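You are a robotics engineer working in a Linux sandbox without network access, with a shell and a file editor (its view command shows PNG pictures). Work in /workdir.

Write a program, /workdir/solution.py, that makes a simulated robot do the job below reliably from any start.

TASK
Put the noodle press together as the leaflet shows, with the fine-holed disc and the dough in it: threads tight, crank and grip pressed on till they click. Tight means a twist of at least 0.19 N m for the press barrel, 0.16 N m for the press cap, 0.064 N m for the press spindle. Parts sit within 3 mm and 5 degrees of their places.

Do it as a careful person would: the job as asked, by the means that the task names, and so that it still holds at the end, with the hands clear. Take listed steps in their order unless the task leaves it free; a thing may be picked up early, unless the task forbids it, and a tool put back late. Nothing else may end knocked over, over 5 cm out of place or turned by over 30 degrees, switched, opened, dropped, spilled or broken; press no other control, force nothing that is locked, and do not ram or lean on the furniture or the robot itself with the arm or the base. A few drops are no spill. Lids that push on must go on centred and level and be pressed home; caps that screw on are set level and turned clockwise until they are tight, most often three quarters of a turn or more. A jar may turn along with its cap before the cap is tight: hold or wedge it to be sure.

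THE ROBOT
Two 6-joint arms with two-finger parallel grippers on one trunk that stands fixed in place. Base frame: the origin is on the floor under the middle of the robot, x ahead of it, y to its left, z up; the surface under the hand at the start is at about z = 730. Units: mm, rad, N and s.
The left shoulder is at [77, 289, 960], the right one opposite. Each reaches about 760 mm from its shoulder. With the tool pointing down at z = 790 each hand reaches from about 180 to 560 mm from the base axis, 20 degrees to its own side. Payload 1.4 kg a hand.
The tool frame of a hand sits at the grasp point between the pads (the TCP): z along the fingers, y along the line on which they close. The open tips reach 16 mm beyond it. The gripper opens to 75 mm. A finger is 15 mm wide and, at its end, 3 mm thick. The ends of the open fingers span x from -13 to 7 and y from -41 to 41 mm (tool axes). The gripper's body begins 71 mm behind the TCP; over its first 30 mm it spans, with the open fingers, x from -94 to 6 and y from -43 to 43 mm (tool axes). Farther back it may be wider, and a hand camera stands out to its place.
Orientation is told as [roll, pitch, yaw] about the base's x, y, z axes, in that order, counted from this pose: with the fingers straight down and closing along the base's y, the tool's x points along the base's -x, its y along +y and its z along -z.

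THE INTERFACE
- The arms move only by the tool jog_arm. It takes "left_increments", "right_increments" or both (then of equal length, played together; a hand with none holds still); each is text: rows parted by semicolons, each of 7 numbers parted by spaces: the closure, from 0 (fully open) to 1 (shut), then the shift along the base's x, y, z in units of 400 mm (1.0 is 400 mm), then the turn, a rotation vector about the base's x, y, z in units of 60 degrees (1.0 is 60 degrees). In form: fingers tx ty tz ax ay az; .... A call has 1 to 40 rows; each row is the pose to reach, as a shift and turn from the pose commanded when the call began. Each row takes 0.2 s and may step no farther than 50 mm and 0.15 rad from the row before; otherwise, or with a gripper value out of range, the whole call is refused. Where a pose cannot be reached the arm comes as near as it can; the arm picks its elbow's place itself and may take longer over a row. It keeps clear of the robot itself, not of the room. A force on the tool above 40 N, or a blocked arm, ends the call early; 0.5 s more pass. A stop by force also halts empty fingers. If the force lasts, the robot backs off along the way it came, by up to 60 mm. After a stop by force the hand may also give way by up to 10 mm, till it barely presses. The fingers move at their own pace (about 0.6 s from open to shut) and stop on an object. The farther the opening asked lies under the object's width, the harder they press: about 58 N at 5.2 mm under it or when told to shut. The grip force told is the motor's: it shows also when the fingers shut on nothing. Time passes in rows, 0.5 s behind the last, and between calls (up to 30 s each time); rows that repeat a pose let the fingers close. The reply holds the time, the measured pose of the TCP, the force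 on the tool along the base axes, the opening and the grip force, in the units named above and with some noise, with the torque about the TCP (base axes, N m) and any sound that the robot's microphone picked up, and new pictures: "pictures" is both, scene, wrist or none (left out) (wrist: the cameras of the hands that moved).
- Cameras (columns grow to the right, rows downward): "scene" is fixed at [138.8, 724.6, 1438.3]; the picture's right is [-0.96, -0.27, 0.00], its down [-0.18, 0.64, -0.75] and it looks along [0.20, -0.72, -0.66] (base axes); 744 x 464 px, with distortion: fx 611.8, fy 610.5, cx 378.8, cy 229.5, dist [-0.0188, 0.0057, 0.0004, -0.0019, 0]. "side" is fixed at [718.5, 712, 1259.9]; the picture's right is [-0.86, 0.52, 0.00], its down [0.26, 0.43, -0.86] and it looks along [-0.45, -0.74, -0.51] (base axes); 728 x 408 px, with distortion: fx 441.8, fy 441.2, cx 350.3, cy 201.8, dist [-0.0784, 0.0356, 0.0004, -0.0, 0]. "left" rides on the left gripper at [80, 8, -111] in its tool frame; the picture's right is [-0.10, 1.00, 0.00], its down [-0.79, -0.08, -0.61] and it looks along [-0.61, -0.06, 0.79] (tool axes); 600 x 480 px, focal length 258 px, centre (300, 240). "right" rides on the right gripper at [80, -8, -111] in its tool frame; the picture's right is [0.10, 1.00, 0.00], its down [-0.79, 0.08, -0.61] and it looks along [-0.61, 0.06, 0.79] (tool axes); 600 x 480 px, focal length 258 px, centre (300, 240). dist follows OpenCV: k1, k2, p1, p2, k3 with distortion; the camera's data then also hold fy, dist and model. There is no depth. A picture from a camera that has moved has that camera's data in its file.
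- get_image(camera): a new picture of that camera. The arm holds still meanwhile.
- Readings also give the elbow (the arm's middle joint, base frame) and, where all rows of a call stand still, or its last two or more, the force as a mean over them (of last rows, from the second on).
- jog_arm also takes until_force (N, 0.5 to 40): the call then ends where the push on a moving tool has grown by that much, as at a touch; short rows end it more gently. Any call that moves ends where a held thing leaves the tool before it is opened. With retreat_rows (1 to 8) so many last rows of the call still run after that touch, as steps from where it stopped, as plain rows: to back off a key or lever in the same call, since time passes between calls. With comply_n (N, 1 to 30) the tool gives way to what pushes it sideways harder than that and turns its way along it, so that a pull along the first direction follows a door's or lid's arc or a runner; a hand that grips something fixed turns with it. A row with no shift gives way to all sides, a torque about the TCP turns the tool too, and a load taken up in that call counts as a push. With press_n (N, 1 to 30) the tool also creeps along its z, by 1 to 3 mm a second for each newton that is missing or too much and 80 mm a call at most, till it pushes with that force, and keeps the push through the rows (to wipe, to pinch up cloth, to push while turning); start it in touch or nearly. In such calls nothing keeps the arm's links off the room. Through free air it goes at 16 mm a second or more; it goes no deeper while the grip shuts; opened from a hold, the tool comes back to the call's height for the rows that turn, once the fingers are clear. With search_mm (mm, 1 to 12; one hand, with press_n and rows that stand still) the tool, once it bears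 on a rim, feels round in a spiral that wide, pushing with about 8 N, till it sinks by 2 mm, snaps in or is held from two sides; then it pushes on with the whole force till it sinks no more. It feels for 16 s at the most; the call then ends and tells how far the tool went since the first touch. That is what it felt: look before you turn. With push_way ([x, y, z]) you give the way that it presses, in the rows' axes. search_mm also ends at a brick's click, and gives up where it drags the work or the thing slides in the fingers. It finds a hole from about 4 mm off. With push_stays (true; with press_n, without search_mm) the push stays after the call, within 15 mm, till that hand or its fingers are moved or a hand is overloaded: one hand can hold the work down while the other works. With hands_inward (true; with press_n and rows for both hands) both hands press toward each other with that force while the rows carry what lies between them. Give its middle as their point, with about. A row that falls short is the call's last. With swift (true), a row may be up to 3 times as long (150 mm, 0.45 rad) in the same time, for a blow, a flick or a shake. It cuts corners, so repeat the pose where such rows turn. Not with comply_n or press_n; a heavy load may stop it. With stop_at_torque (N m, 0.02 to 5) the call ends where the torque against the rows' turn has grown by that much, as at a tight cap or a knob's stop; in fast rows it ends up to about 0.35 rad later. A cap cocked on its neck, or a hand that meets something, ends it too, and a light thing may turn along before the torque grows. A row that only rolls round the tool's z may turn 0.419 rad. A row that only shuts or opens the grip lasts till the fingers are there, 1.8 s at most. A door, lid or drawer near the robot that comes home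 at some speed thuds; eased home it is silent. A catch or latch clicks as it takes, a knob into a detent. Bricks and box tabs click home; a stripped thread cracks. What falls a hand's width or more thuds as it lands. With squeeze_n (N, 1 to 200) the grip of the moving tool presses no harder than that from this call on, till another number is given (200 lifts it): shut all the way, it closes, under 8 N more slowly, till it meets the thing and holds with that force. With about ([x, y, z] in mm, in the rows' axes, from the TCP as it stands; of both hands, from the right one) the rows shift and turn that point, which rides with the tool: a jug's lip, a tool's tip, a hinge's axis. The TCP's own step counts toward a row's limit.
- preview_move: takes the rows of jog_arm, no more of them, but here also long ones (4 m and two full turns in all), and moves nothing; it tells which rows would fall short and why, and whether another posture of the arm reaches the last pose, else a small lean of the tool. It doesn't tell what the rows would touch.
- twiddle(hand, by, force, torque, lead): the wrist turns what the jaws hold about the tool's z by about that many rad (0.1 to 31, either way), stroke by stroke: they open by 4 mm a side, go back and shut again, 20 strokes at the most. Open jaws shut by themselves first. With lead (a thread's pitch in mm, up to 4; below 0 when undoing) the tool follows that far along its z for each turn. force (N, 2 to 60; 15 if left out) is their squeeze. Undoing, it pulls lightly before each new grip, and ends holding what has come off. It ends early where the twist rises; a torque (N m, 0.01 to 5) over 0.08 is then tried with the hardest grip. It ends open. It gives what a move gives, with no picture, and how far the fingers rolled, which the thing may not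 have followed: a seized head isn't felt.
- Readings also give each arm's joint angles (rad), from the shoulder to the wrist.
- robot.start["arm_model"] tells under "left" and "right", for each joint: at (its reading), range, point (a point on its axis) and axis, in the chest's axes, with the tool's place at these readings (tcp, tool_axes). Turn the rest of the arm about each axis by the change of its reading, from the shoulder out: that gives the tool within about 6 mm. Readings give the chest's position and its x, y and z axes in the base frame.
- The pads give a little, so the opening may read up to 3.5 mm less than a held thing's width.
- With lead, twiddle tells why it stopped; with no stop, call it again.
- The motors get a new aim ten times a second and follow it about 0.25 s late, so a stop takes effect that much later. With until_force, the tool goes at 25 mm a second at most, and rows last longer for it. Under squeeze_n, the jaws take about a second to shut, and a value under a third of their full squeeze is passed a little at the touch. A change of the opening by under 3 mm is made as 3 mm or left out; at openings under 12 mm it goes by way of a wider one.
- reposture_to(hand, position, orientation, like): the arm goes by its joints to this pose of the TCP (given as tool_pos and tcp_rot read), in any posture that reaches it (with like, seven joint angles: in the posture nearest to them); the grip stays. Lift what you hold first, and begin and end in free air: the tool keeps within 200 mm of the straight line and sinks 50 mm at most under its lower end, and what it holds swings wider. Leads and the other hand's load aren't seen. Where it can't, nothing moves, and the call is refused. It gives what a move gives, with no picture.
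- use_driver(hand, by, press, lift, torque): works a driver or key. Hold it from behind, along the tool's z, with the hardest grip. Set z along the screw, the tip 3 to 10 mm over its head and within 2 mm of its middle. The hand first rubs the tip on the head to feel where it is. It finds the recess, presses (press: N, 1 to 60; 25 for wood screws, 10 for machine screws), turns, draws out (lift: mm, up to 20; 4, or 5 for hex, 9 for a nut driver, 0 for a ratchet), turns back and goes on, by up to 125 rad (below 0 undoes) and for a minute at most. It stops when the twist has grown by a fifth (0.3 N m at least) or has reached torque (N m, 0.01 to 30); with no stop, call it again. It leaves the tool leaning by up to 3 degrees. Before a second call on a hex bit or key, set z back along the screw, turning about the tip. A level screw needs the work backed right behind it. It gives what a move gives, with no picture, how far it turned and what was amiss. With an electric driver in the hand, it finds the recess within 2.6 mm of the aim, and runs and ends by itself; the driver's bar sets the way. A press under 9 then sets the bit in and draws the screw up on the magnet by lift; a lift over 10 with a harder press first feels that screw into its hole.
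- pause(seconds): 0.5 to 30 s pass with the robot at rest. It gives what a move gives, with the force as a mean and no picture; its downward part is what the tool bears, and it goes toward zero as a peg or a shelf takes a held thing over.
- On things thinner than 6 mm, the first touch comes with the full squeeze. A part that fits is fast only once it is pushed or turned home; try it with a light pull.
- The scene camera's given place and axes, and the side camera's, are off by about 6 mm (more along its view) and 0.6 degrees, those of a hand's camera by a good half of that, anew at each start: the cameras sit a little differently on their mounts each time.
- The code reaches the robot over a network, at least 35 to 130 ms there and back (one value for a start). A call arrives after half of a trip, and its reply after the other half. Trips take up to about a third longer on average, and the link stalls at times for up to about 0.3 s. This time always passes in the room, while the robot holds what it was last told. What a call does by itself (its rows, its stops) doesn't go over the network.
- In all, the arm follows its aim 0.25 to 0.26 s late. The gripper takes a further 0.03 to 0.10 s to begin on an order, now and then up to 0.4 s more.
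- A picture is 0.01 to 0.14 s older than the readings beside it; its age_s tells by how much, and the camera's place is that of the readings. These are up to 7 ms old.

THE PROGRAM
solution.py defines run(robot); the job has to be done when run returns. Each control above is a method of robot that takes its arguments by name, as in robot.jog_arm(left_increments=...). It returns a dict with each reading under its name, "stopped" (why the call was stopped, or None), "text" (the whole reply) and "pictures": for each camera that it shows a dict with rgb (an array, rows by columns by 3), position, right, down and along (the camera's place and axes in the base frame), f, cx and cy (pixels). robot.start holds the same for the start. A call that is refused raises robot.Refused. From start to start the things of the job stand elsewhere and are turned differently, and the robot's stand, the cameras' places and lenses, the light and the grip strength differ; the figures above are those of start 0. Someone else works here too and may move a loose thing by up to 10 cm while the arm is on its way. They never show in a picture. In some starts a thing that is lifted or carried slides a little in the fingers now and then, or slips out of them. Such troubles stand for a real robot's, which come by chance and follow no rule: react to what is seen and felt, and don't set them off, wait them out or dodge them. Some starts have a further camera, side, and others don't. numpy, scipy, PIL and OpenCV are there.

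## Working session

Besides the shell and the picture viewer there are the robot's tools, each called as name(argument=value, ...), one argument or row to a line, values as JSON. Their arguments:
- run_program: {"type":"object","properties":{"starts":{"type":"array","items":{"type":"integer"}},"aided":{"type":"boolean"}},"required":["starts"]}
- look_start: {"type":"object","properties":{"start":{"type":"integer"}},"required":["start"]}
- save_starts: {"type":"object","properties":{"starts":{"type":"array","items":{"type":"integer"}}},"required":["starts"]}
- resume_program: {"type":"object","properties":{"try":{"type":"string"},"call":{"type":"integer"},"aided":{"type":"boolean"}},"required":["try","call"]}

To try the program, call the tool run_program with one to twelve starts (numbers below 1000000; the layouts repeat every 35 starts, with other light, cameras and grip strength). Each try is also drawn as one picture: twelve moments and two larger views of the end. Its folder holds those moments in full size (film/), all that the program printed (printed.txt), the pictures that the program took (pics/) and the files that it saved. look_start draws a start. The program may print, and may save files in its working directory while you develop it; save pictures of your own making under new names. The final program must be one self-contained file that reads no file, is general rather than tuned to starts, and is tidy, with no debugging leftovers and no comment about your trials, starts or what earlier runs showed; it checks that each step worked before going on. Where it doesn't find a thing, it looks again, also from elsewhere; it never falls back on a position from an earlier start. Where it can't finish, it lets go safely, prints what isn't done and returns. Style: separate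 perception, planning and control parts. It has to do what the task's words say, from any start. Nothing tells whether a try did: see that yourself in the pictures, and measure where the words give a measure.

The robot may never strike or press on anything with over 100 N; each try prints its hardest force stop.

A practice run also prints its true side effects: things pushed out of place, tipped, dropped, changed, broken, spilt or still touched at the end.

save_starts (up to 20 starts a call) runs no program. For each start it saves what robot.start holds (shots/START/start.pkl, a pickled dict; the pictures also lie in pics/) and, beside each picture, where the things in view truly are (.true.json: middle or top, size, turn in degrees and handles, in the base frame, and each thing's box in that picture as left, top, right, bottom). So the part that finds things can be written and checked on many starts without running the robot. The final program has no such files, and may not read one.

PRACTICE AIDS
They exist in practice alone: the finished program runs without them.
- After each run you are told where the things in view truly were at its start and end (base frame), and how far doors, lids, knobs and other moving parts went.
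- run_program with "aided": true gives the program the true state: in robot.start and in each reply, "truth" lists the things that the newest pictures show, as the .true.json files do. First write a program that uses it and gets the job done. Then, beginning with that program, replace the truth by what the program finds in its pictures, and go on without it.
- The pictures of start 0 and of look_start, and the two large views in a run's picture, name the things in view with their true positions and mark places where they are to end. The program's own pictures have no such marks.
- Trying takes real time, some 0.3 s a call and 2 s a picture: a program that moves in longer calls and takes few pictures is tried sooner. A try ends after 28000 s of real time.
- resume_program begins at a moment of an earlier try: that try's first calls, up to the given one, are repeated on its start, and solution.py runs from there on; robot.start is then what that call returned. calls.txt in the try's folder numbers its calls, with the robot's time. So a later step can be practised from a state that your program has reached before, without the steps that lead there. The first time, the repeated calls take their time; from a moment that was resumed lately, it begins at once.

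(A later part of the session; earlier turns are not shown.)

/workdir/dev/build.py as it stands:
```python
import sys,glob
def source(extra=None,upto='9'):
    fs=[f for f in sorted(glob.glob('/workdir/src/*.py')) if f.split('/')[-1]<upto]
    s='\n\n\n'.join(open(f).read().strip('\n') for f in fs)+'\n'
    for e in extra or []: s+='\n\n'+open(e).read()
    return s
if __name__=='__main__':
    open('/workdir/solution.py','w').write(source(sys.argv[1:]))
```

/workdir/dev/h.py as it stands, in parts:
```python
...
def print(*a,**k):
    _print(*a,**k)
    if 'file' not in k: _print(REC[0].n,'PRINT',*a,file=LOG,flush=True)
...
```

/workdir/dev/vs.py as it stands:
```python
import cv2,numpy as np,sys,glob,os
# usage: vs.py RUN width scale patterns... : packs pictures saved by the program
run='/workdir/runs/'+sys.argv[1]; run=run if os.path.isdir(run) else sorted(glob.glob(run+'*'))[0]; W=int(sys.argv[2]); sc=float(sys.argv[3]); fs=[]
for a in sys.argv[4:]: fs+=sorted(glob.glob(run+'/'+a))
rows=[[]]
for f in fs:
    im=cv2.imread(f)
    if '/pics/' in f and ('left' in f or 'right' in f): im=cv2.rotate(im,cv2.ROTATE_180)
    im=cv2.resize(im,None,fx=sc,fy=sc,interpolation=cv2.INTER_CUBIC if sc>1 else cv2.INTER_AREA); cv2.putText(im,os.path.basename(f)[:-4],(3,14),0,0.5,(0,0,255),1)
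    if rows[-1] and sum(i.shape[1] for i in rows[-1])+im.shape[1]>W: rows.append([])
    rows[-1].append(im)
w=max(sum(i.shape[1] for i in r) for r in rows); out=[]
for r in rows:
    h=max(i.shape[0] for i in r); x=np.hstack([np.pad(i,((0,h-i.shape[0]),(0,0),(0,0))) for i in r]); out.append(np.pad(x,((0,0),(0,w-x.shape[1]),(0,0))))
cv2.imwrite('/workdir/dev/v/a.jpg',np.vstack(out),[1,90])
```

```bash
cd /workdir; cat src/42_grasps.py
```

```text
# =============================================================================
# Planning: grasps and transfers
# =============================================================================

@dataclass(eq=False)
class Hold:
    """A way to hold a part: across width at a height on its axis, depth beyond the TCP, leaning by tilt.

    The hand aims lower by the length dig, so that the fingertips are sure to bear on the board. The jaws come
    wider than the part by gape, and close across its axis unless the hand is turned by roll. A makeshift is only
    good for fetching a part from an awkward place.
    """

    width: float
    height: float
    depth: float
    tilt: float
    merit: float = 0.0
    frame: np.ndarray = field(default_factory=lambda: np.eye(4))
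    dig: float = 0.0
    gape: float = 16.0
    roll: float = 0.0
    makeshift: bool = False

    @property
    def jaws(self):
        """The opening to come with."""
        return min(FULL_OPENING, self.width + self.gape)

    def grasps(self, spins):
        """The tool's poses in the part's frame, from these sides."""
        axes = hand_axes(spins, self.tilt) @ turn(self.roll * Z)
        return self.frame @ pose(self.height * Z - self.depth * axes[..., 2], axes)


def holds(width, height, depth, tilts, best=0.0, merit=0.0, frame=np.eye(4)):
    """Holds at several tilts (degrees); the nearer to the best tilt, the better."""
    return [Hold(width, height, depth, np.radians(tilt), merit - abs(tilt - best) / 12, frame) for tilt in tilts]


def low_holds(width, foot, tilts, best=0.0, merit=0.0, dig=0.0):
    """Holds with the fingertips' lowest corner at the height foot."""
    out = holds(width, foot, 10, tilts, best, merit)
    for hold in out:
        hold.height += 6 * np.cos(hold.tilt) + max(7 * np.sin(hold.tilt), -10 * np.sin(hold.tilt))
        hold.dig = dig
    return out


def makeshifts(width, heights, *kinds):
    """Makeshift holds for a part on its side, the first height being the best; each kind is a depth, a gape and a merit."""
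    return [Hold(width, height, depth, np.radians(sign * tilt), merit - abs(height - heights[0]) / 5, gape=gape, makeshift=True)
            for height in heights for depth, gape, merit in kinds for sign in (1, -1) for tilt in range(40, 150, 10)]


def end_holds(length, depth, merit):
    """Makeshift holds for a short part on its side, with a finger at each of its ends."""
    return [Hold(length, length / 2, depth, FLAT, merit, roll=sign * FLAT, makeshift=True) for sign in (1, -1)]


def pin_holds():
    """Makeshift holds for the pin of a crank on its flank, with the fingertips' lowest corner on the board."""
    return [Hold(8, height, 16 - (4 - (10 if tilt > 0 else 7) * np.cos(tilt)) / abs(np.sin(tilt)), tilt, merit,
                 pose(PIN, turn(np.pi / 2 * Z)), dig=3.5, gape=gape, makeshift=True)
            for tilt in np.radians([-80, -70, -60, -50, 55, 65, 75, 85]) for height, gape, merit in ((21, 14, -5), (23, 9, -15))]


def ordinary(hold):
    return not hold.makeshift


@dataclass
class Part:
    """How a part is handled: its holds, the squeeze, and the sides from which it can be taken.

    leans lists the angles, about its axis hinge, at which it can be set down. A soft part yields to the jaws by give at most. It is
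    lifted clear by rise, and in the press the jaws may open by leeway. A reversible part is alike at both ends.
    """

    holds: list
    squeeze: float
    spins: np.ndarray = field(default_factory=lambda: np.radians(np.arange(0, 360, 15)))
    round: bool = True
    leans: tuple = (0.0,)
    give: float = 0.0
    rise: float = 30.0
    leeway: float = 16.0
    reversible: bool = False
    hinge: np.ndarray = field(default_factory=lambda: Y)

    @cached_property
    def grasps(self):
        return np.array([hold.grasps(self.spins) for hold in self.holds])


# A part that is set down askew falls back on its foot.
ASKEW, FLAT = 0.6, np.pi / 2
HANDLE_FRAME = pose([0, 0, 9.5]) @ ALONG_X
STEEP = (-100, -85, -70, -55, -45, -35, -20, 0, 20, 35, 45, 55, 70, 85, 100, 115, 130)
GENTLE = (-30, -15, 0, 10, 20, 30, 40, 48)
PARTS = {
    "ring": Part(low_holds(61, 3, GENTLE, 10), 200, round=False),
    "disc": Part(holds(49, 1.1, 11, (-10, 0, 10, 20, 30, 37), 0) + low_holds(49, 1.3, (0, 7), 0, -20, dig=6), 18, leans=(), leeway=6),
    "barrel": Part(holds(51, 78, 0, STEEP, 30) + holds(50, 95, 3, STEEP[:-3], 20, -1)
                   + makeshifts(51, (50, 22, 85), (5, 16, -16), (9, 11, -26)), 200, leans=(0.0, FLAT)),
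    "dough": Part(holds(41, 70, 6, STEEP[2:-3], 10) + holds(41, 45, 2, STEEP + (145,), 40, -15)
                  + makeshifts(41, (48, 60, 71), (5, 16, -18), (9, 11, -28)), 4.5, leans=(0.0, FLAT), give=10, reversible=True),
    "piston": Part(low_holds(16, 12.5, GENTLE + (-42, 60, 70, 80)) + low_holds(42.6, 2, GENTLE, merit=-15), 30,
                   leans=(0.0, ASKEW), leeway=9),
    "cap": Part(low_holds(57.5, 2.5, GENTLE + (-42, 60, 70)) + low_holds(23.6, 17, GENTLE, merit=-3), 200, leans=(0.0, ASKEW)),
    "spindle": Part(holds(21.2, 103, 3, GENTLE + (60,)) + holds(21.2, 103, 9, (-105, -90, -75, -60, -45, 45, 60, 75, 90, 105), 0, -5),
                    200, leans=(FLAT,), rise=50),
    "crank": Part(low_holds(19, 3.8, (-40, -30, -20, -10, 0, 10, 20, 30, 40), 5) + pin_holds(), 200, np.array([0, np.pi]),
                  round=False, leans=(0.0, ASKEW, -ASKEW), hinge=X),
    "grip": Part(holds(21, 19, 10, STEEP, 30) + makeshifts(21, (19, 9, 28), (12, 16, -16), (12, 8, -26)) + end_holds(35, 9, -24),
                 200, leans=(0.0, FLAT)),
}
RIM = Part(low_holds(61, 16, (0, 10, 20, 30)), 12)
HANDLE = Part(holds(19, 110, 11.5, (-58, -52, -46), -30, 0, HANDLE_FRAME) + holds(19, 110, 11.5, (-40,), -40, -8, HANDLE_FRAME),
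              200, np.array([np.pi]), round=False)


@dataclass
class Stand:
    """A pose of a part, with each side's scores (holds, spins) for handling it there, and the stand that it falls into."""

    pose: np.ndarray
    scores: dict
    merit: float = 0.0
    fallen: "Stand" = None

    @property
    def best(self):
        return max(scores.max() for scores in self.scores.values())

    @property
    def settled(self):
        return self.fallen or self


@dataclass
class Transfer:
    """One hand takes a part at grasp (the tool in the part's frame) and lets it go with the tool at release.

    choice is the grasp's place in the part's table of holds and spins.
    """

    side: str
    hold: Hold
    grasp: np.ndarray
    goal: np.ndarray
    release: np.ndarray
    choice: tuple


def withdrawn(tools, distance):
    return tools @ pose([0, 0, -distance])


def strain(q):
    """How unsteady the arm is for being stretched out."""
    return 8 * ramp(q[..., 2], 1.0, 0.7) + 60 * ramp(q[..., 2], 0.7, 0.4)


def upright(spot, yaw=0.0):
    return pose(spot, turn(yaw * Z))


def resting(shape, spot, yaw, lean):
    """A part with its middle over a spot, turned by the vector lean and then by the angle yaw."""
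    axes = turn(yaw * Z) @ turn(lean)
    return pose(spot - (axes @ shape.middle) * [1, 1, 0] - (shape.corners @ axes[2]).min() * Z, axes)


class GraspPlanner:
    """Chooses hands, holds and spots to set things down by trying them all against the room."""

    STAND_OFF = 45.0
    TRANSFER_COST = 45.0

    def __init__(self, room):
        self.room = room
        self.parked = {side: Posture(room.chains[side].ik(pose([240, -400, 985] * MIRROR[side], hand_axes(-0.5 * MIRROR[side][1], 0.1))))
                       for side in SIDES}

    def rate(self, side, name, part, thing, rise=30.0, close=(), others=None, usable=ordinary):
        """Scores (holds, spins) for handling a part, placed as thing, that comes or goes rise mm upright.

        The score is -inf where there is no room, and for holds that are not usable.
        """
        room, chain, where = self.room, self.room.chains[side], thing.pose
        scores, tools = np.full(part.grasps.shape[:2], -np.inf), where @ part.grasps
        able = (tools[..., 2, 2] < 0.2) & np.array([[usable(hold)] for hold in part.holds])
        able[able] = chain.room(chain.ik(tools[able])) > room.JOINT_ROOM + 0.04
        sizes = np.array([[(hold.width, hold.jaws)] for hold in part.holds])
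        for width, jaws in np.unique(sizes[able.any(1), 0], axis=0):
            def clearance(q):
                return room.clearance(side, Posture(q, jaws), close, (name,), others or self.parked[other_side(side)])

            these = able & (sizes == (width, jaws)).all(-1)
            at_grasp = clearance(chain.ik(tools[these]))
            these[these] = at_grasp >= room.TIGHT
            poses = tools[these]
            way = [poses, shifted(poses, rise * Z), withdrawn(poses, 20), withdrawn(poses, self.STAND_OFF)]
            q = chain.ik(np.stack(way))
            joint_room = chain.room(q).min(0)
            own = room.from_thing(thing, *room.spheres(side, Posture(q[0], width + 3))[:2])
            clear = np.array([at_grasp[at_grasp >= room.TIGHT], clearance(q[1]) - 3, clearance(q[2]) - 2, clearance(q[3]) - 6])
            score = (0.6 * np.minimum(clear, 20).mean(0) + 15 * np.minimum(joint_room, 0.35)
                     - 1.5 * np.abs(q[0, :, 4] - np.pi / 2) - 0.5 * np.abs(q[0, :, 5]) - strain(q).max(0)
                     - 40 * ~room.overlooks(side, way[3], where[:3, 3]))
            good = (clear.min(0) >= room.TIGHT) & (own > -0.5) & (joint_room > room.JOINT_ROOM + 0.04)
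            scores[these] = np.where(good & (np.ptp(q, axis=0).max(-1) < 0.9), score, -np.inf)
        return scores + [[hold.merit] for hold in part.holds]

    def stand(self, name, where, merit=0.0, sides=SIDES, **conditions):
        part, thing = PARTS[name], Thing(SHAPES[name], where)
        return Stand(where, {side: self.rate(side, name, part, thing, **conditions) if side in sides
                             else np.full(part.grasps.shape[:2], -np.inf) for side in SIDES}, merit)

    def present_stand(self, name, **conditions):
        return self.stand(name, self.room.grounded(self.room.things[name]), rise=PARTS[name].rise, **conditions)

    def spots(self, stride):
        """Points on a grid over the board, and how far each lies from the nearer arm's base."""
        x, y = (np.arange(-half + 38, half - 37, stride) for half in BOARD_HALF)
        spots = place(self.room.calibration.board_pose, np.array([(a, b, 0) for a in x for b in y]))
        spans = np.min([np.linalg.norm((spots - chain.base)[:, :2], axis=1) for chain in self.room.chains.values()], 0)
        return [(spot, span) for spot, span in zip(spots, spans) if spot[0] > 230 and span < 560]

    def relays(self, name, lean, usable=ordinary):
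        """Stands on free spots of the board, at which a part leans by an angle."""
        shape, part = SHAPES[name], PARTS[name]
        yaws = np.radians(np.arange(0, 360, 45)) if lean or not part.round else [0.0]
        poses, spans = zip(*[(resting(shape, spot, yaw, lean * part.hinge), span) for spot, span in self.spots(35) for yaw in yaws])
        footing = np.array([self.room.footing(Thing(shape, where), (name,)) for where in poses])
        merits = np.minimum(footing, 55) / 5 - 11 - 8 * (lean != 0) - 20 * ramp(footing, 28, 12) - 8 * ramp(np.array(spans), 440, 560)
        stands = []
        for k in np.argsort(-merits + self.room.random.uniform(0, 3, len(poses))):
            if footing[k] > 12 and len(stands) < 110 and all(np.hypot(*np.multiply(gap(poses[k], s.pose), (1, 90))) > 65 for s in stands):
                stands.append(self.stand(name, poses[k], merits[k], usable=usable))
                if abs(lean) == ASKEW:
                    stands[-1].fallen = self.stand(name, upright(at_height(poses[k], BOARD_TOP)[:3, 3], heading(poses[k][:3, 0])))
        return stands

    def transfers(self, name, ends, close=()):
        """The best series of transfers that brings a part to one of the end stands; empty if there is none."""
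        part, start = PARTS[name], self._start(name, ends, close)
        if not ends or not np.isfinite(start.best):
            return []
        handy = [part.holds[k] for scores in start.scores.values() for k in np.argsort(-scores.max(1))[:4] if np.isfinite(scores[k].max())]
        stands = [start] + ends
        worth, way = self._best_way(part, stands, len(ends))
        for lean in part.leans:
            if worth > (-60 if lean else -25):
                break
            stands += self.relays(name, lean, lambda hold: ordinary(hold) or hold in handy)
            worth, way = self._best_way(part, stands, len(ends))
        return [self._transfer(part, stands[a].settled, stands[b]) for a, b in zip(way, way[1:])]

    def _start(self, name, ends, close):
        """The stand where a part lies. Of the poses that tell the same of a leaning part, the handiest becomes its pose."""
        part, thing = PARTS[name], self.room.things[name]
        poses = [thing.pose]
        if part.round and abs(thing.pose[2, 2]) < 0.98:
            poses += [end_for_end(thing)] * part.reversible
            poses = [where @ pose(rotation=turn(heading(where[2]) * Z)) for where in poses]
        starts = []
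        for thing.pose in poses:
            starts.append(self.present_stand(name, close=close, usable=lambda hold: True))
        best = np.argmax([max(self.links(part, [start] + ends)[0, 1:].max(initial=-np.inf), start.best - 60) for start in starts])
        thing.pose = poses[best]
        return starts[best]

    @staticmethod
    def links(part, stands):
        """The worth of the best single transfer from each stand to each other one."""
        def choices(stand):
            return np.concatenate([stand.scores[side].max(1) if part.round else stand.scores[side].ravel() for side in SIDES])

        arrivals = np.array([choices(stand) + stand.merit for stand in stands])
        return np.array([(choices(stand.settled) + arrivals).max(1) for stand in stands])

    def _best_way(self, part, stands, end_count):
        """The worth of the best way from the first stand to an end stand (they follow it), and its stands."""
        links = self.links(part, stands) - self.TRANSFER_COST
        links[1:1 + end_count] = -np.inf
        worth, ways = links[0], [[0, k] for k in range(len(stands))]
        for _ in range(2):
            longer = worth[:, None] + links
            ways = [ways[j] + [k] if longer[j, k] > worth[k] else ways[k] for k, j in enumerate(longer.argmax(0))]
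            worth = np.maximum(worth, longer.max(0))
        end = 1 + worth[1:1 + end_count].argmax()
        return worth[end], ways[end] if np.isfinite(worth[end]) else []

    @staticmethod
    def _transfer(part, start, end):
        taken, given = (np.array([stand.scores[side] for side in SIDES]) for stand in (start, end))
        total = taken + (given.max(-1, keepdims=True) if part.round else given)
        side, hold, first = np.unravel_index(total.argmax(), total.shape)
        second = given[side, hold].argmax() if part.round else first
        return Transfer(SIDES[side], part.holds[hold], part.grasps[hold, first], end.settled.pose,
                        end.pose @ part.grasps[hold, second], (hold, first))

    @staticmethod
    def releases(part, transfer, ends):
        """Scores, goals and tool poses of the ways to bring a part to the end stands, once it is held for a transfer."""
        hold, first = transfer.choice
        ways = [(end.merit + end.scores[transfer.side][hold, spin], end.pose, end.pose @ part.grasps[hold, spin])
                for end in ends for spin in (range(len(part.spins)) if part.round else [first])]
        return sorted((way for way in ways if np.isfinite(way[0])), key=lambda way: -way[0])
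```

```bash
cd /workdir; python3 dev/build.py; python3 dev/unused.py; cd dev; OMP_NUM_THREADS=1 timeout 400 python3 dry.py 1 3 2>&1 | tail -5; cd ..; python3 dev/build.py; tail -3 solution.py; python3 -c "
import numpy as np
r=np.random.default_rng(12); L=r.permutation(35); print([int(l+35*r.integers(30,28000)) for l in L], list(map(int,L)))"
```

```text
unused []
edges 300 {'eye'}
152 3121
1 3 54s ok | bar:r130/50/5 bar:r55/78/0 disl rinr bar:r35/78/0 dou:r55/70/6 pis:r-42/23/10 cap:r0/8/10 spir crar crar gri:l-45/19/10 gri:r35/19/10

def run(robot):
    Job(robot).run()
[862775, 297888, 64052, 843486, 918029, 325995, 636641, 166251, 854256, 831352, 400553, 769436, 215819, 949957, 777319, 799832, 648745, 48455, 763497, 697198, 198158, 840368, 132553, 391544, 748586, 759377, 20852, 248545, 926746, 553029, 133280, 336689, 588544, 3775, 411243] [25, 3, 2, 21, 14, 5, 26, 1, 11, 32, 13, 31, 9, 22, 4, 12, 20, 15, 7, 33, 23, 18, 8, 34, 6, 17, 27, 10, 16, 29, 0, 24, 19, 30, 28]
```

run_program(
  starts=[862775,297888,64052,843486,918029,325995,636641,166251,854256,831352],
)

```text
start 862775: the program ran to its end; ended at 1216 s after 645 calls; force stops 0; side effects: none; picture: runs/047_start862775/film.png
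truly, at the start (base frame, mm): fine-holed disc middle [379.0, 85.0, 753.0], turned -90.0 degrees; dough roll middle [624.0, 0.0, 783.0], turned 121.0 degrees; press piston middle [446.0, 166.0, 754.0], turned -19.0 degrees; press barrel middle [635.0, -259.0, 767.0], turned 140.0 degrees; press cap middle [355.0, -112.0, 757.0], turned 82.0 degrees; press spindle middle [559.0, -460.0, 801.0], turned -90.0 degrees; press crank middle [449.0, -465.0, 764.0], turned -90.0 degrees; wooden crank grip middle [587.0, -140.0, 753.0], turned -35.0 degrees; star disc middle [379.0, 0.0, 753.0], turned -90.0 degrees; ribbon disc middle [379.0, 170.0, 753.0], turned -90.0 degrees; blue parts board middle [469.0, -170.0, 753.0], turned -90.0 degrees; press ring middle [509.0, -140.0, 751.0], turned -90.0 degrees
truly, at the end (base frame, mm): fine-holed disc middle [427.0, -238.0, 747.0], turned -19.0 degrees; dough roll middle [427.0, -236.0, 789.0], turned 96.0 degrees; press piston middle [427.0, -238.0, 842.0], turned -57.0 degrees; press barrel middle [427.0, -238.0, 804.0], turned 109.0 degrees; press cap middle [427.0, -238.0, 864.0], turned -112.0 degrees; press spindle middle [427.0, -238.0, 916.0], turned -63.0 degrees; press crank middle [439.0, -260.0, 978.0], turned -61.0 degrees; wooden crank grip middle [452.0, -283.0, 990.0], turned -123.0 degrees; press ring middle [430.0, -188.0, 751.0], turned -93.0 degrees; blue parts board middle [469.0, -170.0, 753.0], turned -90.0 degrees
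The noodle press is put together.

start 297888: the program ran to its end; ended at 1159 s after 590 calls; force stops 0; side effects: none; picture: runs/047_start297888/film.png
truly, at the start (base frame, mm): fine-holed disc middle [329.0, 235.0, 753.0], turned -90.0 degrees; dough roll middle [392.0, 278.0, 783.0], turned 68.0 degrees; press piston middle [231.0, 82.0, 751.0], turned -174.0 degrees; press barrel middle [595.0, 24.0, 767.0], turned 163.0 degrees; press cap middle [519.0, -172.0, 757.0], turned 108.0 degrees; press spindle middle [509.0, -310.0, 801.0], turned -90.0 degrees; press crank middle [399.0, -315.0, 764.0], turned -90.0 degrees; wooden crank grip middle [331.0, -107.0, 753.0], turned -112.0 degrees; star disc middle [329.0, 150.0, 753.0], turned -90.0 degrees; press ring middle [459.0, 10.0, 751.0], turned -90.0 degrees; blue parts board middle [419.0, -20.0, 753.0], turned -90.0 degrees; ribbon disc middle [329.0, 320.0, 753.0], turned -90.0 degrees
truly, at the end (base frame, mm): fine-holed disc middle [357.0, -237.0, 747.0], turned 151.0 degrees; dough roll middle [359.0, -237.0, 789.0], turned 39.0 degrees; press piston middle [357.0, -237.0, 842.0], turned 83.0 degrees; press barrel middle [358.0, -237.0, 804.0], turned 22.0 degrees; press cap middle [358.0, -237.0, 864.0], turned -153.0 degrees; press spindle middle [358.0, -237.0, 916.0], turned -76.0 degrees; press crank middle [334.0, -244.0, 978.0], turned -165.0 degrees; wooden crank grip middle [308.0, -251.0, 990.0], turned -147.0 degrees; ribbon disc middle [329.0, 320.0, 753.0], turned -90.0 degrees; press ring middle [371.0, -189.0, 751.0], turned -105.0 degrees; star disc middle [329.0, 150.0, 753.0], turned -90.0 degrees
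The noodle press is put together.

start 64052: the program ran to its end; ended at 1165 s after 629 calls; force stops 0; side effects: none; picture: runs/047_start64052/film.png
truly, at the start (base frame, mm): fine-holed disc middle [379.0, 135.0, 753.0], turned -90.0 degrees; dough roll middle [682.0, 134.0, 766.0], turned -21.0 degrees; press piston middle [608.0, -34.0, 754.0], turned 61.0 degrees; press barrel middle [449.0, -332.0, 767.0], turned 73.0 degrees; press cap middle [337.0, -105.0, 757.0], turned -108.0 degrees; press spindle middle [559.0, -410.0, 801.0], turned -90.0 degrees; press crank middle [449.0, -415.0, 764.0], turned -90.0 degrees; wooden crank grip middle [464.0, -502.0, 753.0], turned -178.0 degrees; star disc middle [379.0, 50.0, 753.0], turned -90.0 degrees; ribbon disc middle [379.0, 220.0, 753.0], turned -90.0 degrees; blue parts board middle [469.0, -120.0, 753.0], turned -90.0 degrees; press ring middle [509.0, -90.0, 751.0], turned -90.0 degrees
truly, at the end (base frame, mm): fine-holed disc middle [337.0, -207.0, 747.0], turned -111.0 degrees; dough roll middle [338.0, -205.0, 789.0], turned -40.0 degrees; press piston middle [338.0, -206.0, 842.0], turned 78.0 degrees; press barrel middle [338.0, -207.0, 804.0], turned -2.0 degrees; press cap middle [338.0, -207.0, 864.0], turned 61.0 degrees; press spindle middle [338.0, -207.0, 916.0], turned -47.0 degrees; press crank middle [319.0, -224.0, 978.0], turned -136.0 degrees; wooden crank grip middle [300.0, -243.0, 990.0], turned -155.0 degrees; ribbon disc middle [379.0, 220.0, 753.0], turned -90.0 degrees; press ring middle [340.0, -157.0, 751.0], turned -93.0 degrees; star disc middle [379.0, 50.0, 753.0], turned -90.0 degrees; blue parts board middle [469.0, -120.0,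 753.0], turned -90.0 degrees
The noodle press is put together.

start 843486: the program ran to its end; ended at 1271 s after 670 calls; force stops 0; side effects: none; picture: runs/047_start843486/film.png
truly, at the start (base frame, mm): fine-holed disc middle [329.0, 235.0, 753.0], turned -90.0 degrees; dough roll middle [413.0, -129.0, 783.0], turned -75.0 degrees; press piston middle [607.0, 201.0, 751.0], turned 34.0 degrees; press barrel middle [266.0, 46.0, 767.0], turned -6.0 degrees; press cap middle [610.0, -75.0, 754.0], turned 175.0 degrees; press spindle middle [509.0, -310.0, 801.0], turned -90.0 degrees; press crank middle [399.0, -315.0, 764.0], turned -90.0 degrees; wooden crank grip middle [536.0, -145.0, 753.0], turned -117.0 degrees; blue parts board middle [419.0, -20.0, 753.0], turned -90.0 degrees; star disc middle [329.0, 150.0, 753.0], turned -90.0 degrees; press ring middle [459.0, 10.0, 751.0], turned -90.0 degrees; ribbon disc middle [329.0, 320.0, 753.0], turned -90.0 degrees
truly, at the end (base frame, mm): fine-holed disc middle [293.0, -198.0, 747.0], turned -97.0 degrees; dough roll middle [293.0, -199.0, 789.0], turned -87.0 degrees; press piston middle [293.0, -197.0, 842.0], turned -36.0 degrees; press barrel middle [292.0, -198.0, 804.0], turned 97.0 degrees; press cap middle [292.0, -198.0, 864.0], turned 63.0 degrees; press spindle middle [292.0, -198.0, 916.0], turned -65.0 degrees; press crank middle [269.0, -208.0, 978.0], turned -155.0 degrees; wooden crank grip middle [245.0, -220.0, 990.0], turned -153.0 degrees; ribbon disc middle [329.0, 320.0, 753.0], turned -90.0 degrees; star disc middle [329.0, 150.0, 753.0], turned -90.0 degrees; press ring middle [309.0, -151.0, 751.0], turned -110.0 degrees
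Trouble with the grip: the grip is not where it was.
The noodle press is put together.

start 918029: the program ran to its end; ended at 1184 s after 657 calls; force stops 0; side effects: none; picture: runs/047_start918029/film.png
truly, at the start (base frame, mm): fine-holed disc middle [329.0, 135.0, 753.0], turned -90.0 degrees; dough roll middle [372.0, -88.0, 783.0], turned -177.0 degrees; press piston middle [300.0, -56.0, 754.0], turned 177.0 degrees; press barrel middle [605.0, -23.0, 766.0], turned 9.0 degrees; press cap middle [514.0, -295.0, 757.0], turned 86.0 degrees; press spindle middle [509.0, -410.0, 801.0], turned -90.0 degrees; press crank middle [399.0, -415.0, 764.0], turned -90.0 degrees; wooden crank grip middle [249.0, -303.0, 753.0], turned -68.0 degrees; star disc middle [329.0, 50.0, 753.0], turned -90.0 degrees; ribbon disc middle [329.0, 220.0, 753.0], turned -90.0 degrees; press ring middle [459.0, -90.0, 751.0], turned -90.0 degrees; blue parts board middle [419.0, -120.0, 753.0], turned -90.0 degrees
truly, at the end (base frame, mm): fine-holed disc middle [324.0, -201.0, 747.0], turned -22.0 degrees; dough roll middle [325.0, -201.0, 789.0], turned 180.0 degrees; press piston middle [325.0, -201.0, 842.0], turned 161.0 degrees; press barrel middle [325.0, -202.0, 804.0], turned -63.0 degrees; press cap middle [325.0, -202.0, 864.0], turned -107.0 degrees; press spindle middle [325.0, -202.0, 916.0], turned -48.0 degrees; press crank middle [307.0, -220.0, 978.0], turned -135.0 degrees; wooden crank grip middle [288.0, -239.0, 990.0], turned -152.0 degrees; ribbon disc middle [329.0, 220.0, 753.0], turned -90.0 degrees; press ring middle [340.0, -154.0, 751.0], turned -107.0 degrees; blue parts board middle [419.0, -120.0, 753.0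], turned -90.0 degrees; star disc middle [329.0, 50.0, 753.0], turned -90.0 degrees
The noodle press is put together.

start 325995: the program ran to its end; ended at 1120 s after 570 calls; force stops 0; side effects: none; picture: runs/047_start325995/film.png
truly, at the start (base frame, mm): fine-holed disc middle [379.0, 235.0, 753.0], turned -90.0 degrees; dough roll middle [331.0, 52.0, 783.0], turned -142.0 degrees; press piston middle [472.0, 228.0, 754.0], turned -20.0 degrees; press barrel middle [291.0, -251.0, 767.0], turned 9.0 degrees; press cap middle [611.0, 23.0, 757.0], turned -90.0 degrees; press spindle middle [559.0, -310.0, 801.0], turned -90.0 degrees; press crank middle [449.0, -315.0, 764.0], turned -90.0 degrees; wooden crank grip middle [587.0, -212.0, 753.0], turned 50.0 degrees; star disc middle [379.0, 150.0, 753.0], turned -90.0 degrees; ribbon disc middle [379.0, 320.0, 753.0], turned -90.0 degrees; press ring middle [509.0, 10.0, 751.0], turned -90.0 degrees; blue parts board middle [469.0, -20.0, 753.0], turned -90.0 degrees
truly, at the end (base frame, mm): fine-holed disc middle [384.0, -175.0, 747.0], turned -114.0 degrees; dough roll middle [384.0, -173.0, 789.0], turned -177.0 degrees; press piston middle [385.0, -174.0, 842.0], turned -57.0 degrees; press barrel middle [385.0, -174.0, 804.0], turned 82.0 degrees; press cap middle [385.0, -174.0, 864.0], turned 58.0 degrees; press spindle middle [385.0, -174.0, 916.0], turned -64.0 degrees; press crank middle [362.0, -185.0, 978.0], turned -156.0 degrees; wooden crank grip middle [337.0, -196.0, 990.0], turned -107.0 degrees; ribbon disc middle [379.0, 320.0, 753.0], turned -90.0 degrees; star disc middle [379.0, 150.0, 753.0], turned -90.0 degrees; press ring middle [400.0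, -127.0, 751.0], turned -108.0 degrees
The noodle press is put together.

start 636641: the program ran to its end; ended at 1373 s after 775 calls; force stops 0; side effects: pr dough broken; picture: runs/047_start636641/film.png
truly, at the start (base frame, mm): fine-holed disc middle [279.0, 235.0, 753.0], turned -90.0 degrees; dough roll middle [370.0, 181.0, 783.0], turned 2.0 degrees; press piston middle [298.0, -9.0, 754.0], turned -39.0 degrees; press barrel middle [415.0, -171.0, 767.0], turned 129.0 degrees; press cap middle [510.0, 17.0, 757.0], turned -108.0 degrees; press spindle middle [459.0, -310.0, 801.0], turned -90.0 degrees; press crank middle [349.0, -315.0, 764.0], turned -90.0 degrees; wooden crank grip middle [335.0, -214.0, 753.0], turned -71.0 degrees; star disc middle [279.0, 150.0, 753.0], turned -90.0 degrees; press ring middle [409.0, 10.0, 751.0], turned -90.0 degrees; blue parts board middle [369.0, -20.0, 753.0], turned -90.0 degrees; ribbon disc middle [279.0, 320.0, 753.0], turned -90.0 degrees
truly, at the end (base frame, mm): fine-holed disc middle [234.0, -77.0, 747.0], turned -33.0 degrees; dough roll middle [235.0, -74.0, 789.0], turned 16.0 degrees; press piston middle [234.0, -77.0, 842.0], turned -105.0 degrees; press barrel middle [234.0, -78.0, 804.0], turned -177.0 degrees; press cap middle [234.0, -78.0, 864.0], turned 96.0 degrees; press spindle middle [234.0, -78.0, 916.0], turned -65.0 degrees; press crank middle [245.0, -101.0, 978.0], turned -65.0 degrees; wooden crank grip middle [256.0, -125.0, 990.0], turned -119.0 degrees; ribbon disc middle [279.0, 319.0, 753.0], turned -90.0 degrees; star disc middle [279.0, 149.0, 753.0], turned -90.0 degrees; press ring middle [239.0, -28.0, 751.0], turned -95.0 degrees
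Trouble with the crank: the right hand was stopped (the crank slipped out).
The noodle press is put together.

start 166251: the program ran to its end; ended at 1331 s after 704 calls; force stops 0; side effects: none; picture: runs/047_start166251/film.png
truly, at the start (base frame, mm): fine-holed disc middle [279.0, 235.0, 753.0], turned -90.0 degrees; dough roll middle [197.0, 95.0, 783.0], turned -145.0 degrees; press piston middle [399.0, 243.0, 754.0], turned -41.0 degrees; press barrel middle [515.0, -24.0, 767.0], turned 135.0 degrees; press cap middle [284.0, -328.0, 757.0], turned 1.0 degrees; press spindle middle [459.0, -310.0, 801.0], turned -90.0 degrees; press crank middle [349.0, -315.0, 764.0], turned -90.0 degrees; wooden crank grip middle [302.0, -206.0, 753.0], turned 166.0 degrees; star disc middle [279.0, 150.0, 753.0], turned -90.0 degrees; press ring middle [409.0, 10.0, 751.0], turned -90.0 degrees; blue parts board middle [369.0, -20.0, 753.0], turned -90.0 degrees; ribbon disc middle [279.0, 320.0, 753.0], turned -90.0 degrees; noodle press leaflet middle [707.0, 141.0, 863.0], turned -80.0 degrees
truly, at the end (base frame, mm): fine-holed disc middle [239.0, -130.0, 747.0], turned -73.0 degrees; dough roll middle [239.0, -131.0, 789.0], turned 34.0 degrees; press piston middle [240.0, -129.0, 842.0], turned -112.0 degrees; press barrel middle [239.0, -129.0, 804.0], turned 168.0 degrees; press cap middle [239.0, -129.0, 864.0], turned -151.0 degrees; press spindle middle [239.0, -129.0, 916.0], turned -67.0 degrees; press crank middle [216.0, -139.0, 978.0], turned -159.0 degrees; wooden crank grip middle [191.0, -148.0, 990.0], turned -99.0 degrees; ribbon disc middle [279.0, 320.0, 753.0], turned -90.0 degrees; star disc middle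 [279.0, 150.0, 753.0], turned -90.0 degrees; press ring middle [259.0, -84.0, 751.0], turned -114.0 degrees
The noodle press is put together.

start 854256: the program ran to its end; ended at 1613 s after 889 calls; force stops 0; side effects: pr dough broken; picture: runs/047_start854256/film.png
truly, at the start (base frame, mm): fine-holed disc middle [329.0, 235.0, 753.0], turned -90.0 degrees; dough roll middle [640.0, 63.0, 770.0], turned 113.0 degrees; press piston middle [569.0, 290.0, 754.0], turned -8.0 degrees; press barrel middle [310.0, 27.0, 767.0], turned 100.0 degrees; press cap middle [273.0, -290.0, 757.0], turned -137.0 degrees; press spindle middle [509.0, -310.0, 801.0], turned -90.0 degrees; press crank middle [399.0, -315.0, 764.0], turned -90.0 degrees; wooden crank grip middle [515.0, 33.0, 753.0], turned -98.0 degrees; star disc middle [329.0, 150.0, 753.0], turned -90.0 degrees; blue parts board middle [419.0, -20.0, 753.0], turned -90.0 degrees; ribbon disc middle [329.0, 320.0, 753.0], turned -90.0 degrees; press ring middle [459.0, 10.0, 751.0], turned -90.0 degrees
truly, at the end (base frame, mm): fine-holed disc middle [308.0, -177.0, 747.0], turned -27.0 degrees; dough roll middle [306.0, -180.0, 789.0], turned -56.0 degrees; press piston middle [307.0, -178.0, 842.0], turned -43.0 degrees; press barrel middle [308.0, -178.0, 804.0], turned 30.0 degrees; press cap middle [308.0, -178.0, 864.0], turned 106.0 degrees; press spindle middle [308.0, -178.0, 916.0], turned -68.0 degrees; press crank middle [284.0, -188.0, 978.0], turned -158.0 degrees; wooden crank grip middle [260.0, -198.0, 990.0], turned -145.0 degrees; ribbon disc middle [329.0, 320.0, 753.0], turned -90.0 degrees; star disc middle [329.0, 150.0, 753.0], turned -90.0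 degrees; press ring middle [327.0, -132.0, 751.0], turned -113.0 degrees
Trouble with the dough: the dough sits so askew in the fingers that its place is out of reach.
While freeing the hands: there is no free way for the left hand.
While freeing the hands: there is no free way for the left hand.
Trouble with the dough: the right hand cannot go straight on.
Trouble with the dough: the dough does not sit in its place.
The noodle press is put together.

start 831352: the program ran to its end; ended at 1454 s after 772 calls; force stops 0; side effects: none; picture: runs/047_start831352/film.png
truly, at the start (base frame, mm): fine-holed disc middle [279.0, 185.0, 753.0], turned -90.0 degrees; dough roll middle [575.0, -127.0, 771.0], turned 10.0 degrees; press piston middle [566.0, 43.0, 748.0], turned 145.0 degrees; press barrel middle [204.0, -75.0, 767.0], turned 46.0 degrees; press cap middle [320.0, -36.0, 757.0], turned -99.0 degrees; press spindle middle [459.0, -360.0, 801.0], turned -90.0 degrees; press crank middle [349.0, -365.0, 764.0], turned -90.0 degrees; wooden crank grip middle [247.0, -339.0, 753.0], turned 132.0 degrees; star disc middle [279.0, 100.0, 753.0], turned -90.0 degrees; ribbon disc middle [279.0, 270.0, 753.0], turned -90.0 degrees; blue parts board middle [369.0, -70.0, 753.0], turned -90.0 degrees; press ring middle [409.0, -40.0, 751.0], turned -90.0 degrees
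truly, at the end (base frame, mm): fine-holed disc middle [327.0, -230.0, 747.0], turned 61.0 degrees; dough roll middle [326.0, -231.0, 789.0], turned -11.0 degrees; press piston middle [327.0, -230.0, 842.0], turned 108.0 degrees; press barrel middle [327.0, -231.0, 804.0], turned -170.0 degrees; press cap middle [327.0, -231.0, 864.0], turned 47.0 degrees; press spindle middle [327.0, -231.0, 916.0], turned -80.0 degrees; press crank middle [303.0, -236.0, 978.0], turned -169.0 degrees; wooden crank grip middle [276.0, -241.0, 990.0], turned -147.0 degrees; ribbon disc middle [279.0, 270.0, 753.0], turned -90.0 degrees; press ring middle [344.0, -184.0, 751.0], turned -110.0 degrees; star disc middle [279.0, 100.0, 753.0], turned -90.0 degrees; blue parts board middle [369.0, -70.0, 753.0], turned -90.0 degrees
Trouble with the dough: the cap is not where it was.
Trouble with the dough: the dough is not where it was.
Trouble with the dough: the dough is not where it was.
Trouble with the dough: the dough is not where it was.
The noodle press is put together.
```

```bash
cd /workdir; ls runs/047_start636641 runs/047_start636641/film; ls runs/047_start636641/pics | wc -l; cat runs/047_start636641/printed.txt | head; head -5 runs/047_start636641/calls.txt; ls runs/047_start636641/pics | tr '\n' ' ' | cut -c1-1500
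```

```text
runs/047_start636641:
calls.txt
film
film.png
pics
printed.txt
solution.py

runs/047_start636641/film:
00_0s.png
01_37s.png
02_102s.png
03_147s.png
04_217s.png
05_304s.png
06_479s.png
07_664s.png
08_871s.png
09_1021s.png
10_1203s.png
11_1373s.png
462
Trouble with the crank: the right hand was stopped (the crank slipped out).
The noodle press is put together.
1 2.8 s jog_arm
2 5.3 s jog_arm
3 5.4 s get_image
4 7.6 s jog_arm
5 7.6 s get_image
000_left.json 000_left.png 000_right.json 000_right.png 000_scene.json 000_scene.png 000_side.json 000_side.png 004_right.json 004_right.png 006_right.json 006_right.png 008_right.json 008_right.png 011_right.json 011_right.png 014_right.json 014_right.png 016_right.json 016_right.png 018_right.json 018_right.png 021_right.json 021_right.png 023_right.json 023_right.png 025_right.json 025_right.png 029_left.json 029_left.png 031_left.json 031_left.png 034_left.json 034_left.png 036_left.json 036_left.png 039_left.json 039_left.png 041_left.json 041_left.png 043_left.json 043_left.png 046_left.json 046_left.png 048_left.json 048_left.png 050_left.json 050_left.png 055_right.json 055_right.png 061_right.json 061_right.png 063_right.json 063_right.png 071_left.json 071_left.png 077_left.json 077_left.png 081_right.json 081_right.png 082_left.json 082_left.png 083_right.json 083_right.png 088_left.json 088_left.png 089_right.json 089_right.png 094_left.json 094_left.png 095_right.json 095_right.png 103_right.json 103_right.png 107_left.json 107_left.png 111_right.json 111_right.png 113_right.json 113_right.png 119_right.json 119_right.png 121_right.json 121_right.png 127_right.json 127_right.png 132_right.json 132_right.png 137_left.json 137_left.png 138_right.json 138_right.png 139_left.json 139_left.png 144_right.json 144_right.png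 145_left.json 145_left.png 149_right.json 149_right.png 150_left.json 150_left.png 154_right.json 154_right.png 155_left.json 155_left.png 160_right
```

View /workdir/runs/047_start636641/film.png

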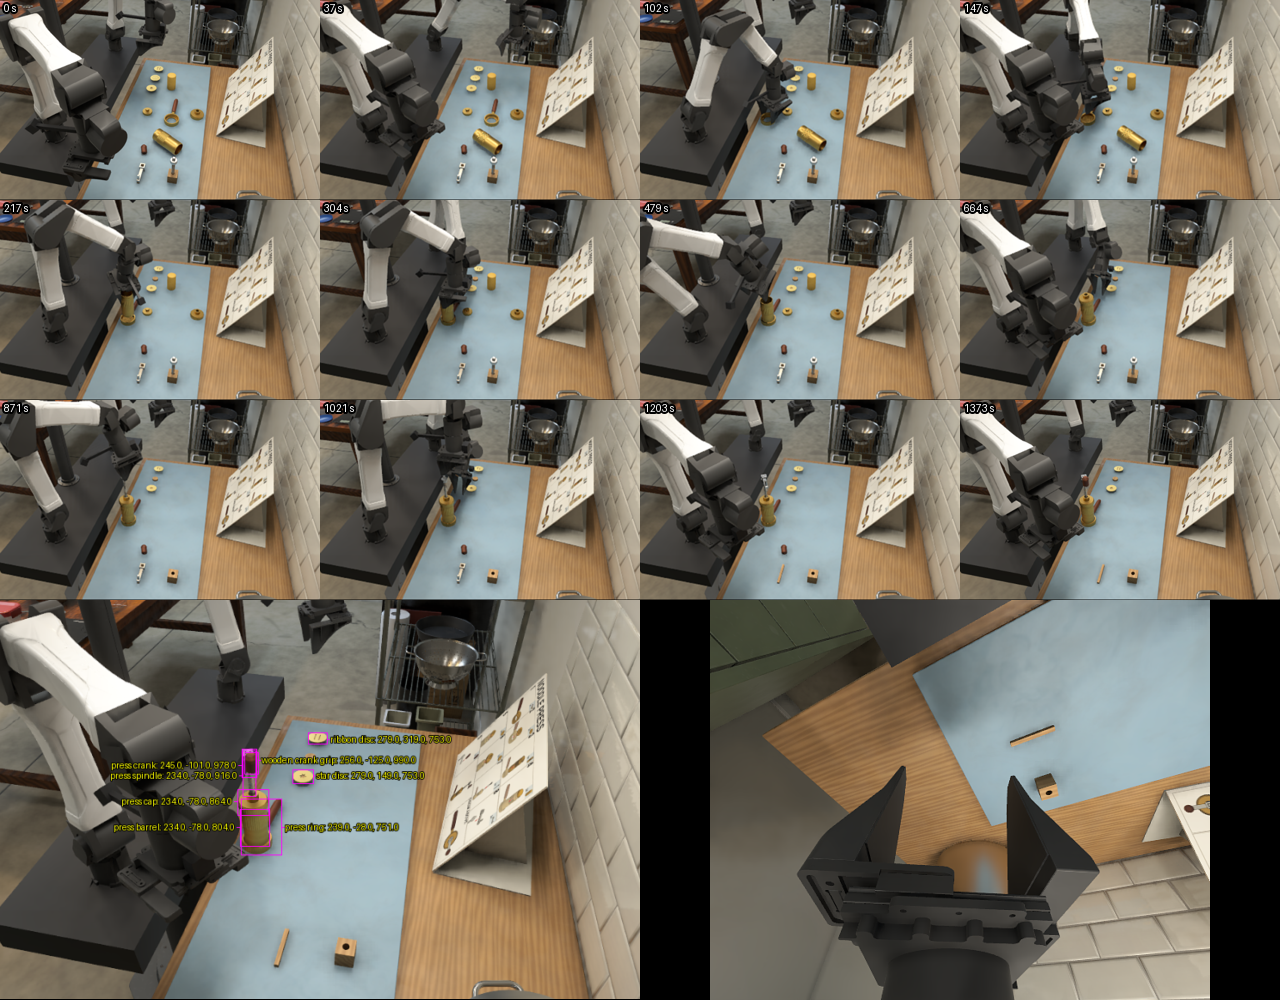

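```bash
cd /workdir; cat dev/cat.sh; awk '$2>380 && $2<500' runs/047_start636641/calls.txt | tr '\n' ';' | sed 's/ s / /g; s/jog_arm/j/g; s/get_image/IMG/g'; echo; cat runs/047_start636641/pics/004_right.json
```

```text
#!/bin/bash
# cat.sh "RUN glob glob" "RUN glob" ... : stacks pictures of several runs into dev/v/a.jpg
cd /workdir; set -f; k=0; for a in "$@"; do set -- $a; r=$1; shift; python3 dev/vs.py $r ${WD:-1600} ${SC:-1} "$@"; cp dev/v/a.jpg /tmp/c$k.jpg; k=$((k+1)); done
python3 -c "
import cv2,numpy as np
L=[cv2.imread('/tmp/c%d.jpg'%i) for i in range($k)]; w=max(x.shape[1] for x in L)
cv2.imwrite('dev/v/a.jpg',np.vstack([np.pad(x,((0,0),(0,w-x.shape[1]),(0,0))) for x in L]),[1,90])"
215 381.7 j;216 383.3 j;217 387.2 j;218 387.2 IMG;219 388.2 j;220 389.8 j;221 392.7 j;222 393.9 j;223 397.6 j;224 397.7 IMG;225 398.7 j;226 400.2 j;227 402.4 j;228 403.5 j;229 407.3 j;230 407.3 IMG;231 408.3 j;232 409.9 j;233 412.6 j;234 413.8 j;235 417.6 j;236 417.6 IMG;237 418.6 j;238 420.4 j;239 422.3 j;240 423.5 j;241 427.3 j;242 427.3 IMG;243 428.3 j;244 429.9 j;245 432.8 j;246 434.0 j;247 437.7 j;248 437.8 IMG;249 438.8 j;250 440.5 j;251 443.5 j;252 444.6 j;253 448.4 j;254 448.5 IMG;255 449.4 j;256 451.0 j;257 452.6 j;258 453.6 j;259 454.9 j;260 456.3 j;261 457.7 j;262 459.0 j;263 460.4 j;264 461.7 j;265 463.1 j;266 464.3 j;267 466.0 j;268 467.2 j;269 468.9 j;270 474.0 j;271 478.8 j;272 478.9 IMG;273 483.1 j;274 487.8 j;275 487.8 IMG;276 491.6 j;277 491.6 IMG;278 492.6 j;279 494.0 j;280 495.4 j;281 497.5 j;282 499.4 j;283 499.4 IMG;
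{"position": [130.4, -215.1, 1067.4], "right": [-0.0608, 0.9981, -0.0058], "down": [0.6578, 0.0444, 0.7519], "along": [0.7507, 0.0419, -0.6593], "f": 257.9, "cx": 300.0, "cy": 240.0, "age_s": 0.093}
```

```bash
cd /workdir; awk '$2>498 && $2<600' runs/047_start636641/calls.txt | tr '\n' ';' | sed 's/ s / /g; s/jog_arm/j/g; s/get_image/IMG/g'; echo; cat dev/vs.py; ls runs/047_start636641/pics | grep png | awk -F_ '$1>270 && $1<345' | tr '\n' ' '
```

```text
282 499.4 j;283 499.4 IMG;284 503.5 j;285 508.6 j;286 508.6 IMG;287 508.6 IMG;288 508.7 IMG;289 511.2 j;290 512.8 j;291 514.4 j;292 514.4 IMG;293 514.5 IMG;294 516.4 j;295 516.4 IMG;296 516.5 IMG;297 518.5 j;298 518.5 IMG;299 518.6 IMG;300 524.0 j;301 526.2 j;302 527.4 j;303 529.1 j;304 533.7 j;305 537.6 j;306 537.6 IMG;307 541.4 j;308 546.1 j;309 546.2 IMG;310 551.9 j;311 556.1 j;312 556.1 IMG;313 557.0 j;314 557.9 j;315 559.4 j;316 561.9 j;317 563.3 j;318 563.3 IMG;319 567.3 j;320 571.6 j;321 571.6 IMG;322 571.7 IMG;323 571.8 IMG;324 574.2 j;325 575.8 j;326 577.4 j;327 577.4 IMG;328 577.5 IMG;329 577.8 IMG;330 577.8 IMG;331 580.1 j;332 581.6 j;333 583.2 j;334 583.2 IMG;335 583.3 IMG;336 585.3 j;337 585.3 IMG;338 585.4 IMG;339 590.0 j;340 591.2 j;341 592.3 j;342 594.1 j;343 597.9 j;
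import cv2,numpy as np,sys,glob,os
# usage: vs.py RUN width scale patterns... : packs pictures saved by the program
run='/workdir/runs/'+sys.argv[1]; run=run if os.path.isdir(run) else sorted(glob.glob(run+'*'))[0]; W=int(sys.argv[2]); sc=float(sys.argv[3]); fs=[]
for a in sys.argv[4:]: fs+=sorted(glob.glob(run+'/'+a))
rows=[[]]
for f in fs:
    im=cv2.imread(f)
    if '/pics/' in f and ('left' in f or 'right' in f): im=cv2.rotate(im,cv2.ROTATE_180)
    im=cv2.resize(im,None,fx=sc,fy=sc,interpolation=cv2.INTER_CUBIC if sc>1 else cv2.INTER_AREA); cv2.putText(im,os.path.basename(f)[:-4],(3,14),0,0.5,(0,0,255),1)
    if rows[-1] and sum(i.shape[1] for i in rows[-1])+im.shape[1]>W: rows.append([])
    rows[-1].append(im)
w=max(sum(i.shape[1] for i in r) for r in rows); out=[]
for r in rows:
    h=max(i.shape[0] for i in r); x=np.hstack([np.pad(i,((0,h-i.shape[0]),(0,0),(0,0))) for i in r]); out.append(np.pad(x,((0,0),(0,w-x.shape[1]),(0,0))))
cv2.imwrite('/workdir/dev/v/a.jpg',np.vstack(out),[1,90])
271_right.png 278_right.png 284_right.png 290_right.png 310_right.png 313_left.png 315_left.png 321_left.png 325_right.png 326_left.png 327_right.png 331_left.png 332_right.png 334_left.png 335_right.png 337_left.png 338_right.png 
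```

```bash
cd /workdir; python3 dev/vs.py 047_start636641 1600 0.66 pics/310_right.png pics/313_left.png pics/315_left.png pics/321_left.png pics/325_right.png pics/326_left.png pics/327_right.png pics/331_left.png pics/332_right.png pics/334_left.png pics/335_right.png pics/337_left.png pics/338_right.png 'pics/34[5-9]*.png'
```

```text
(no output)
```

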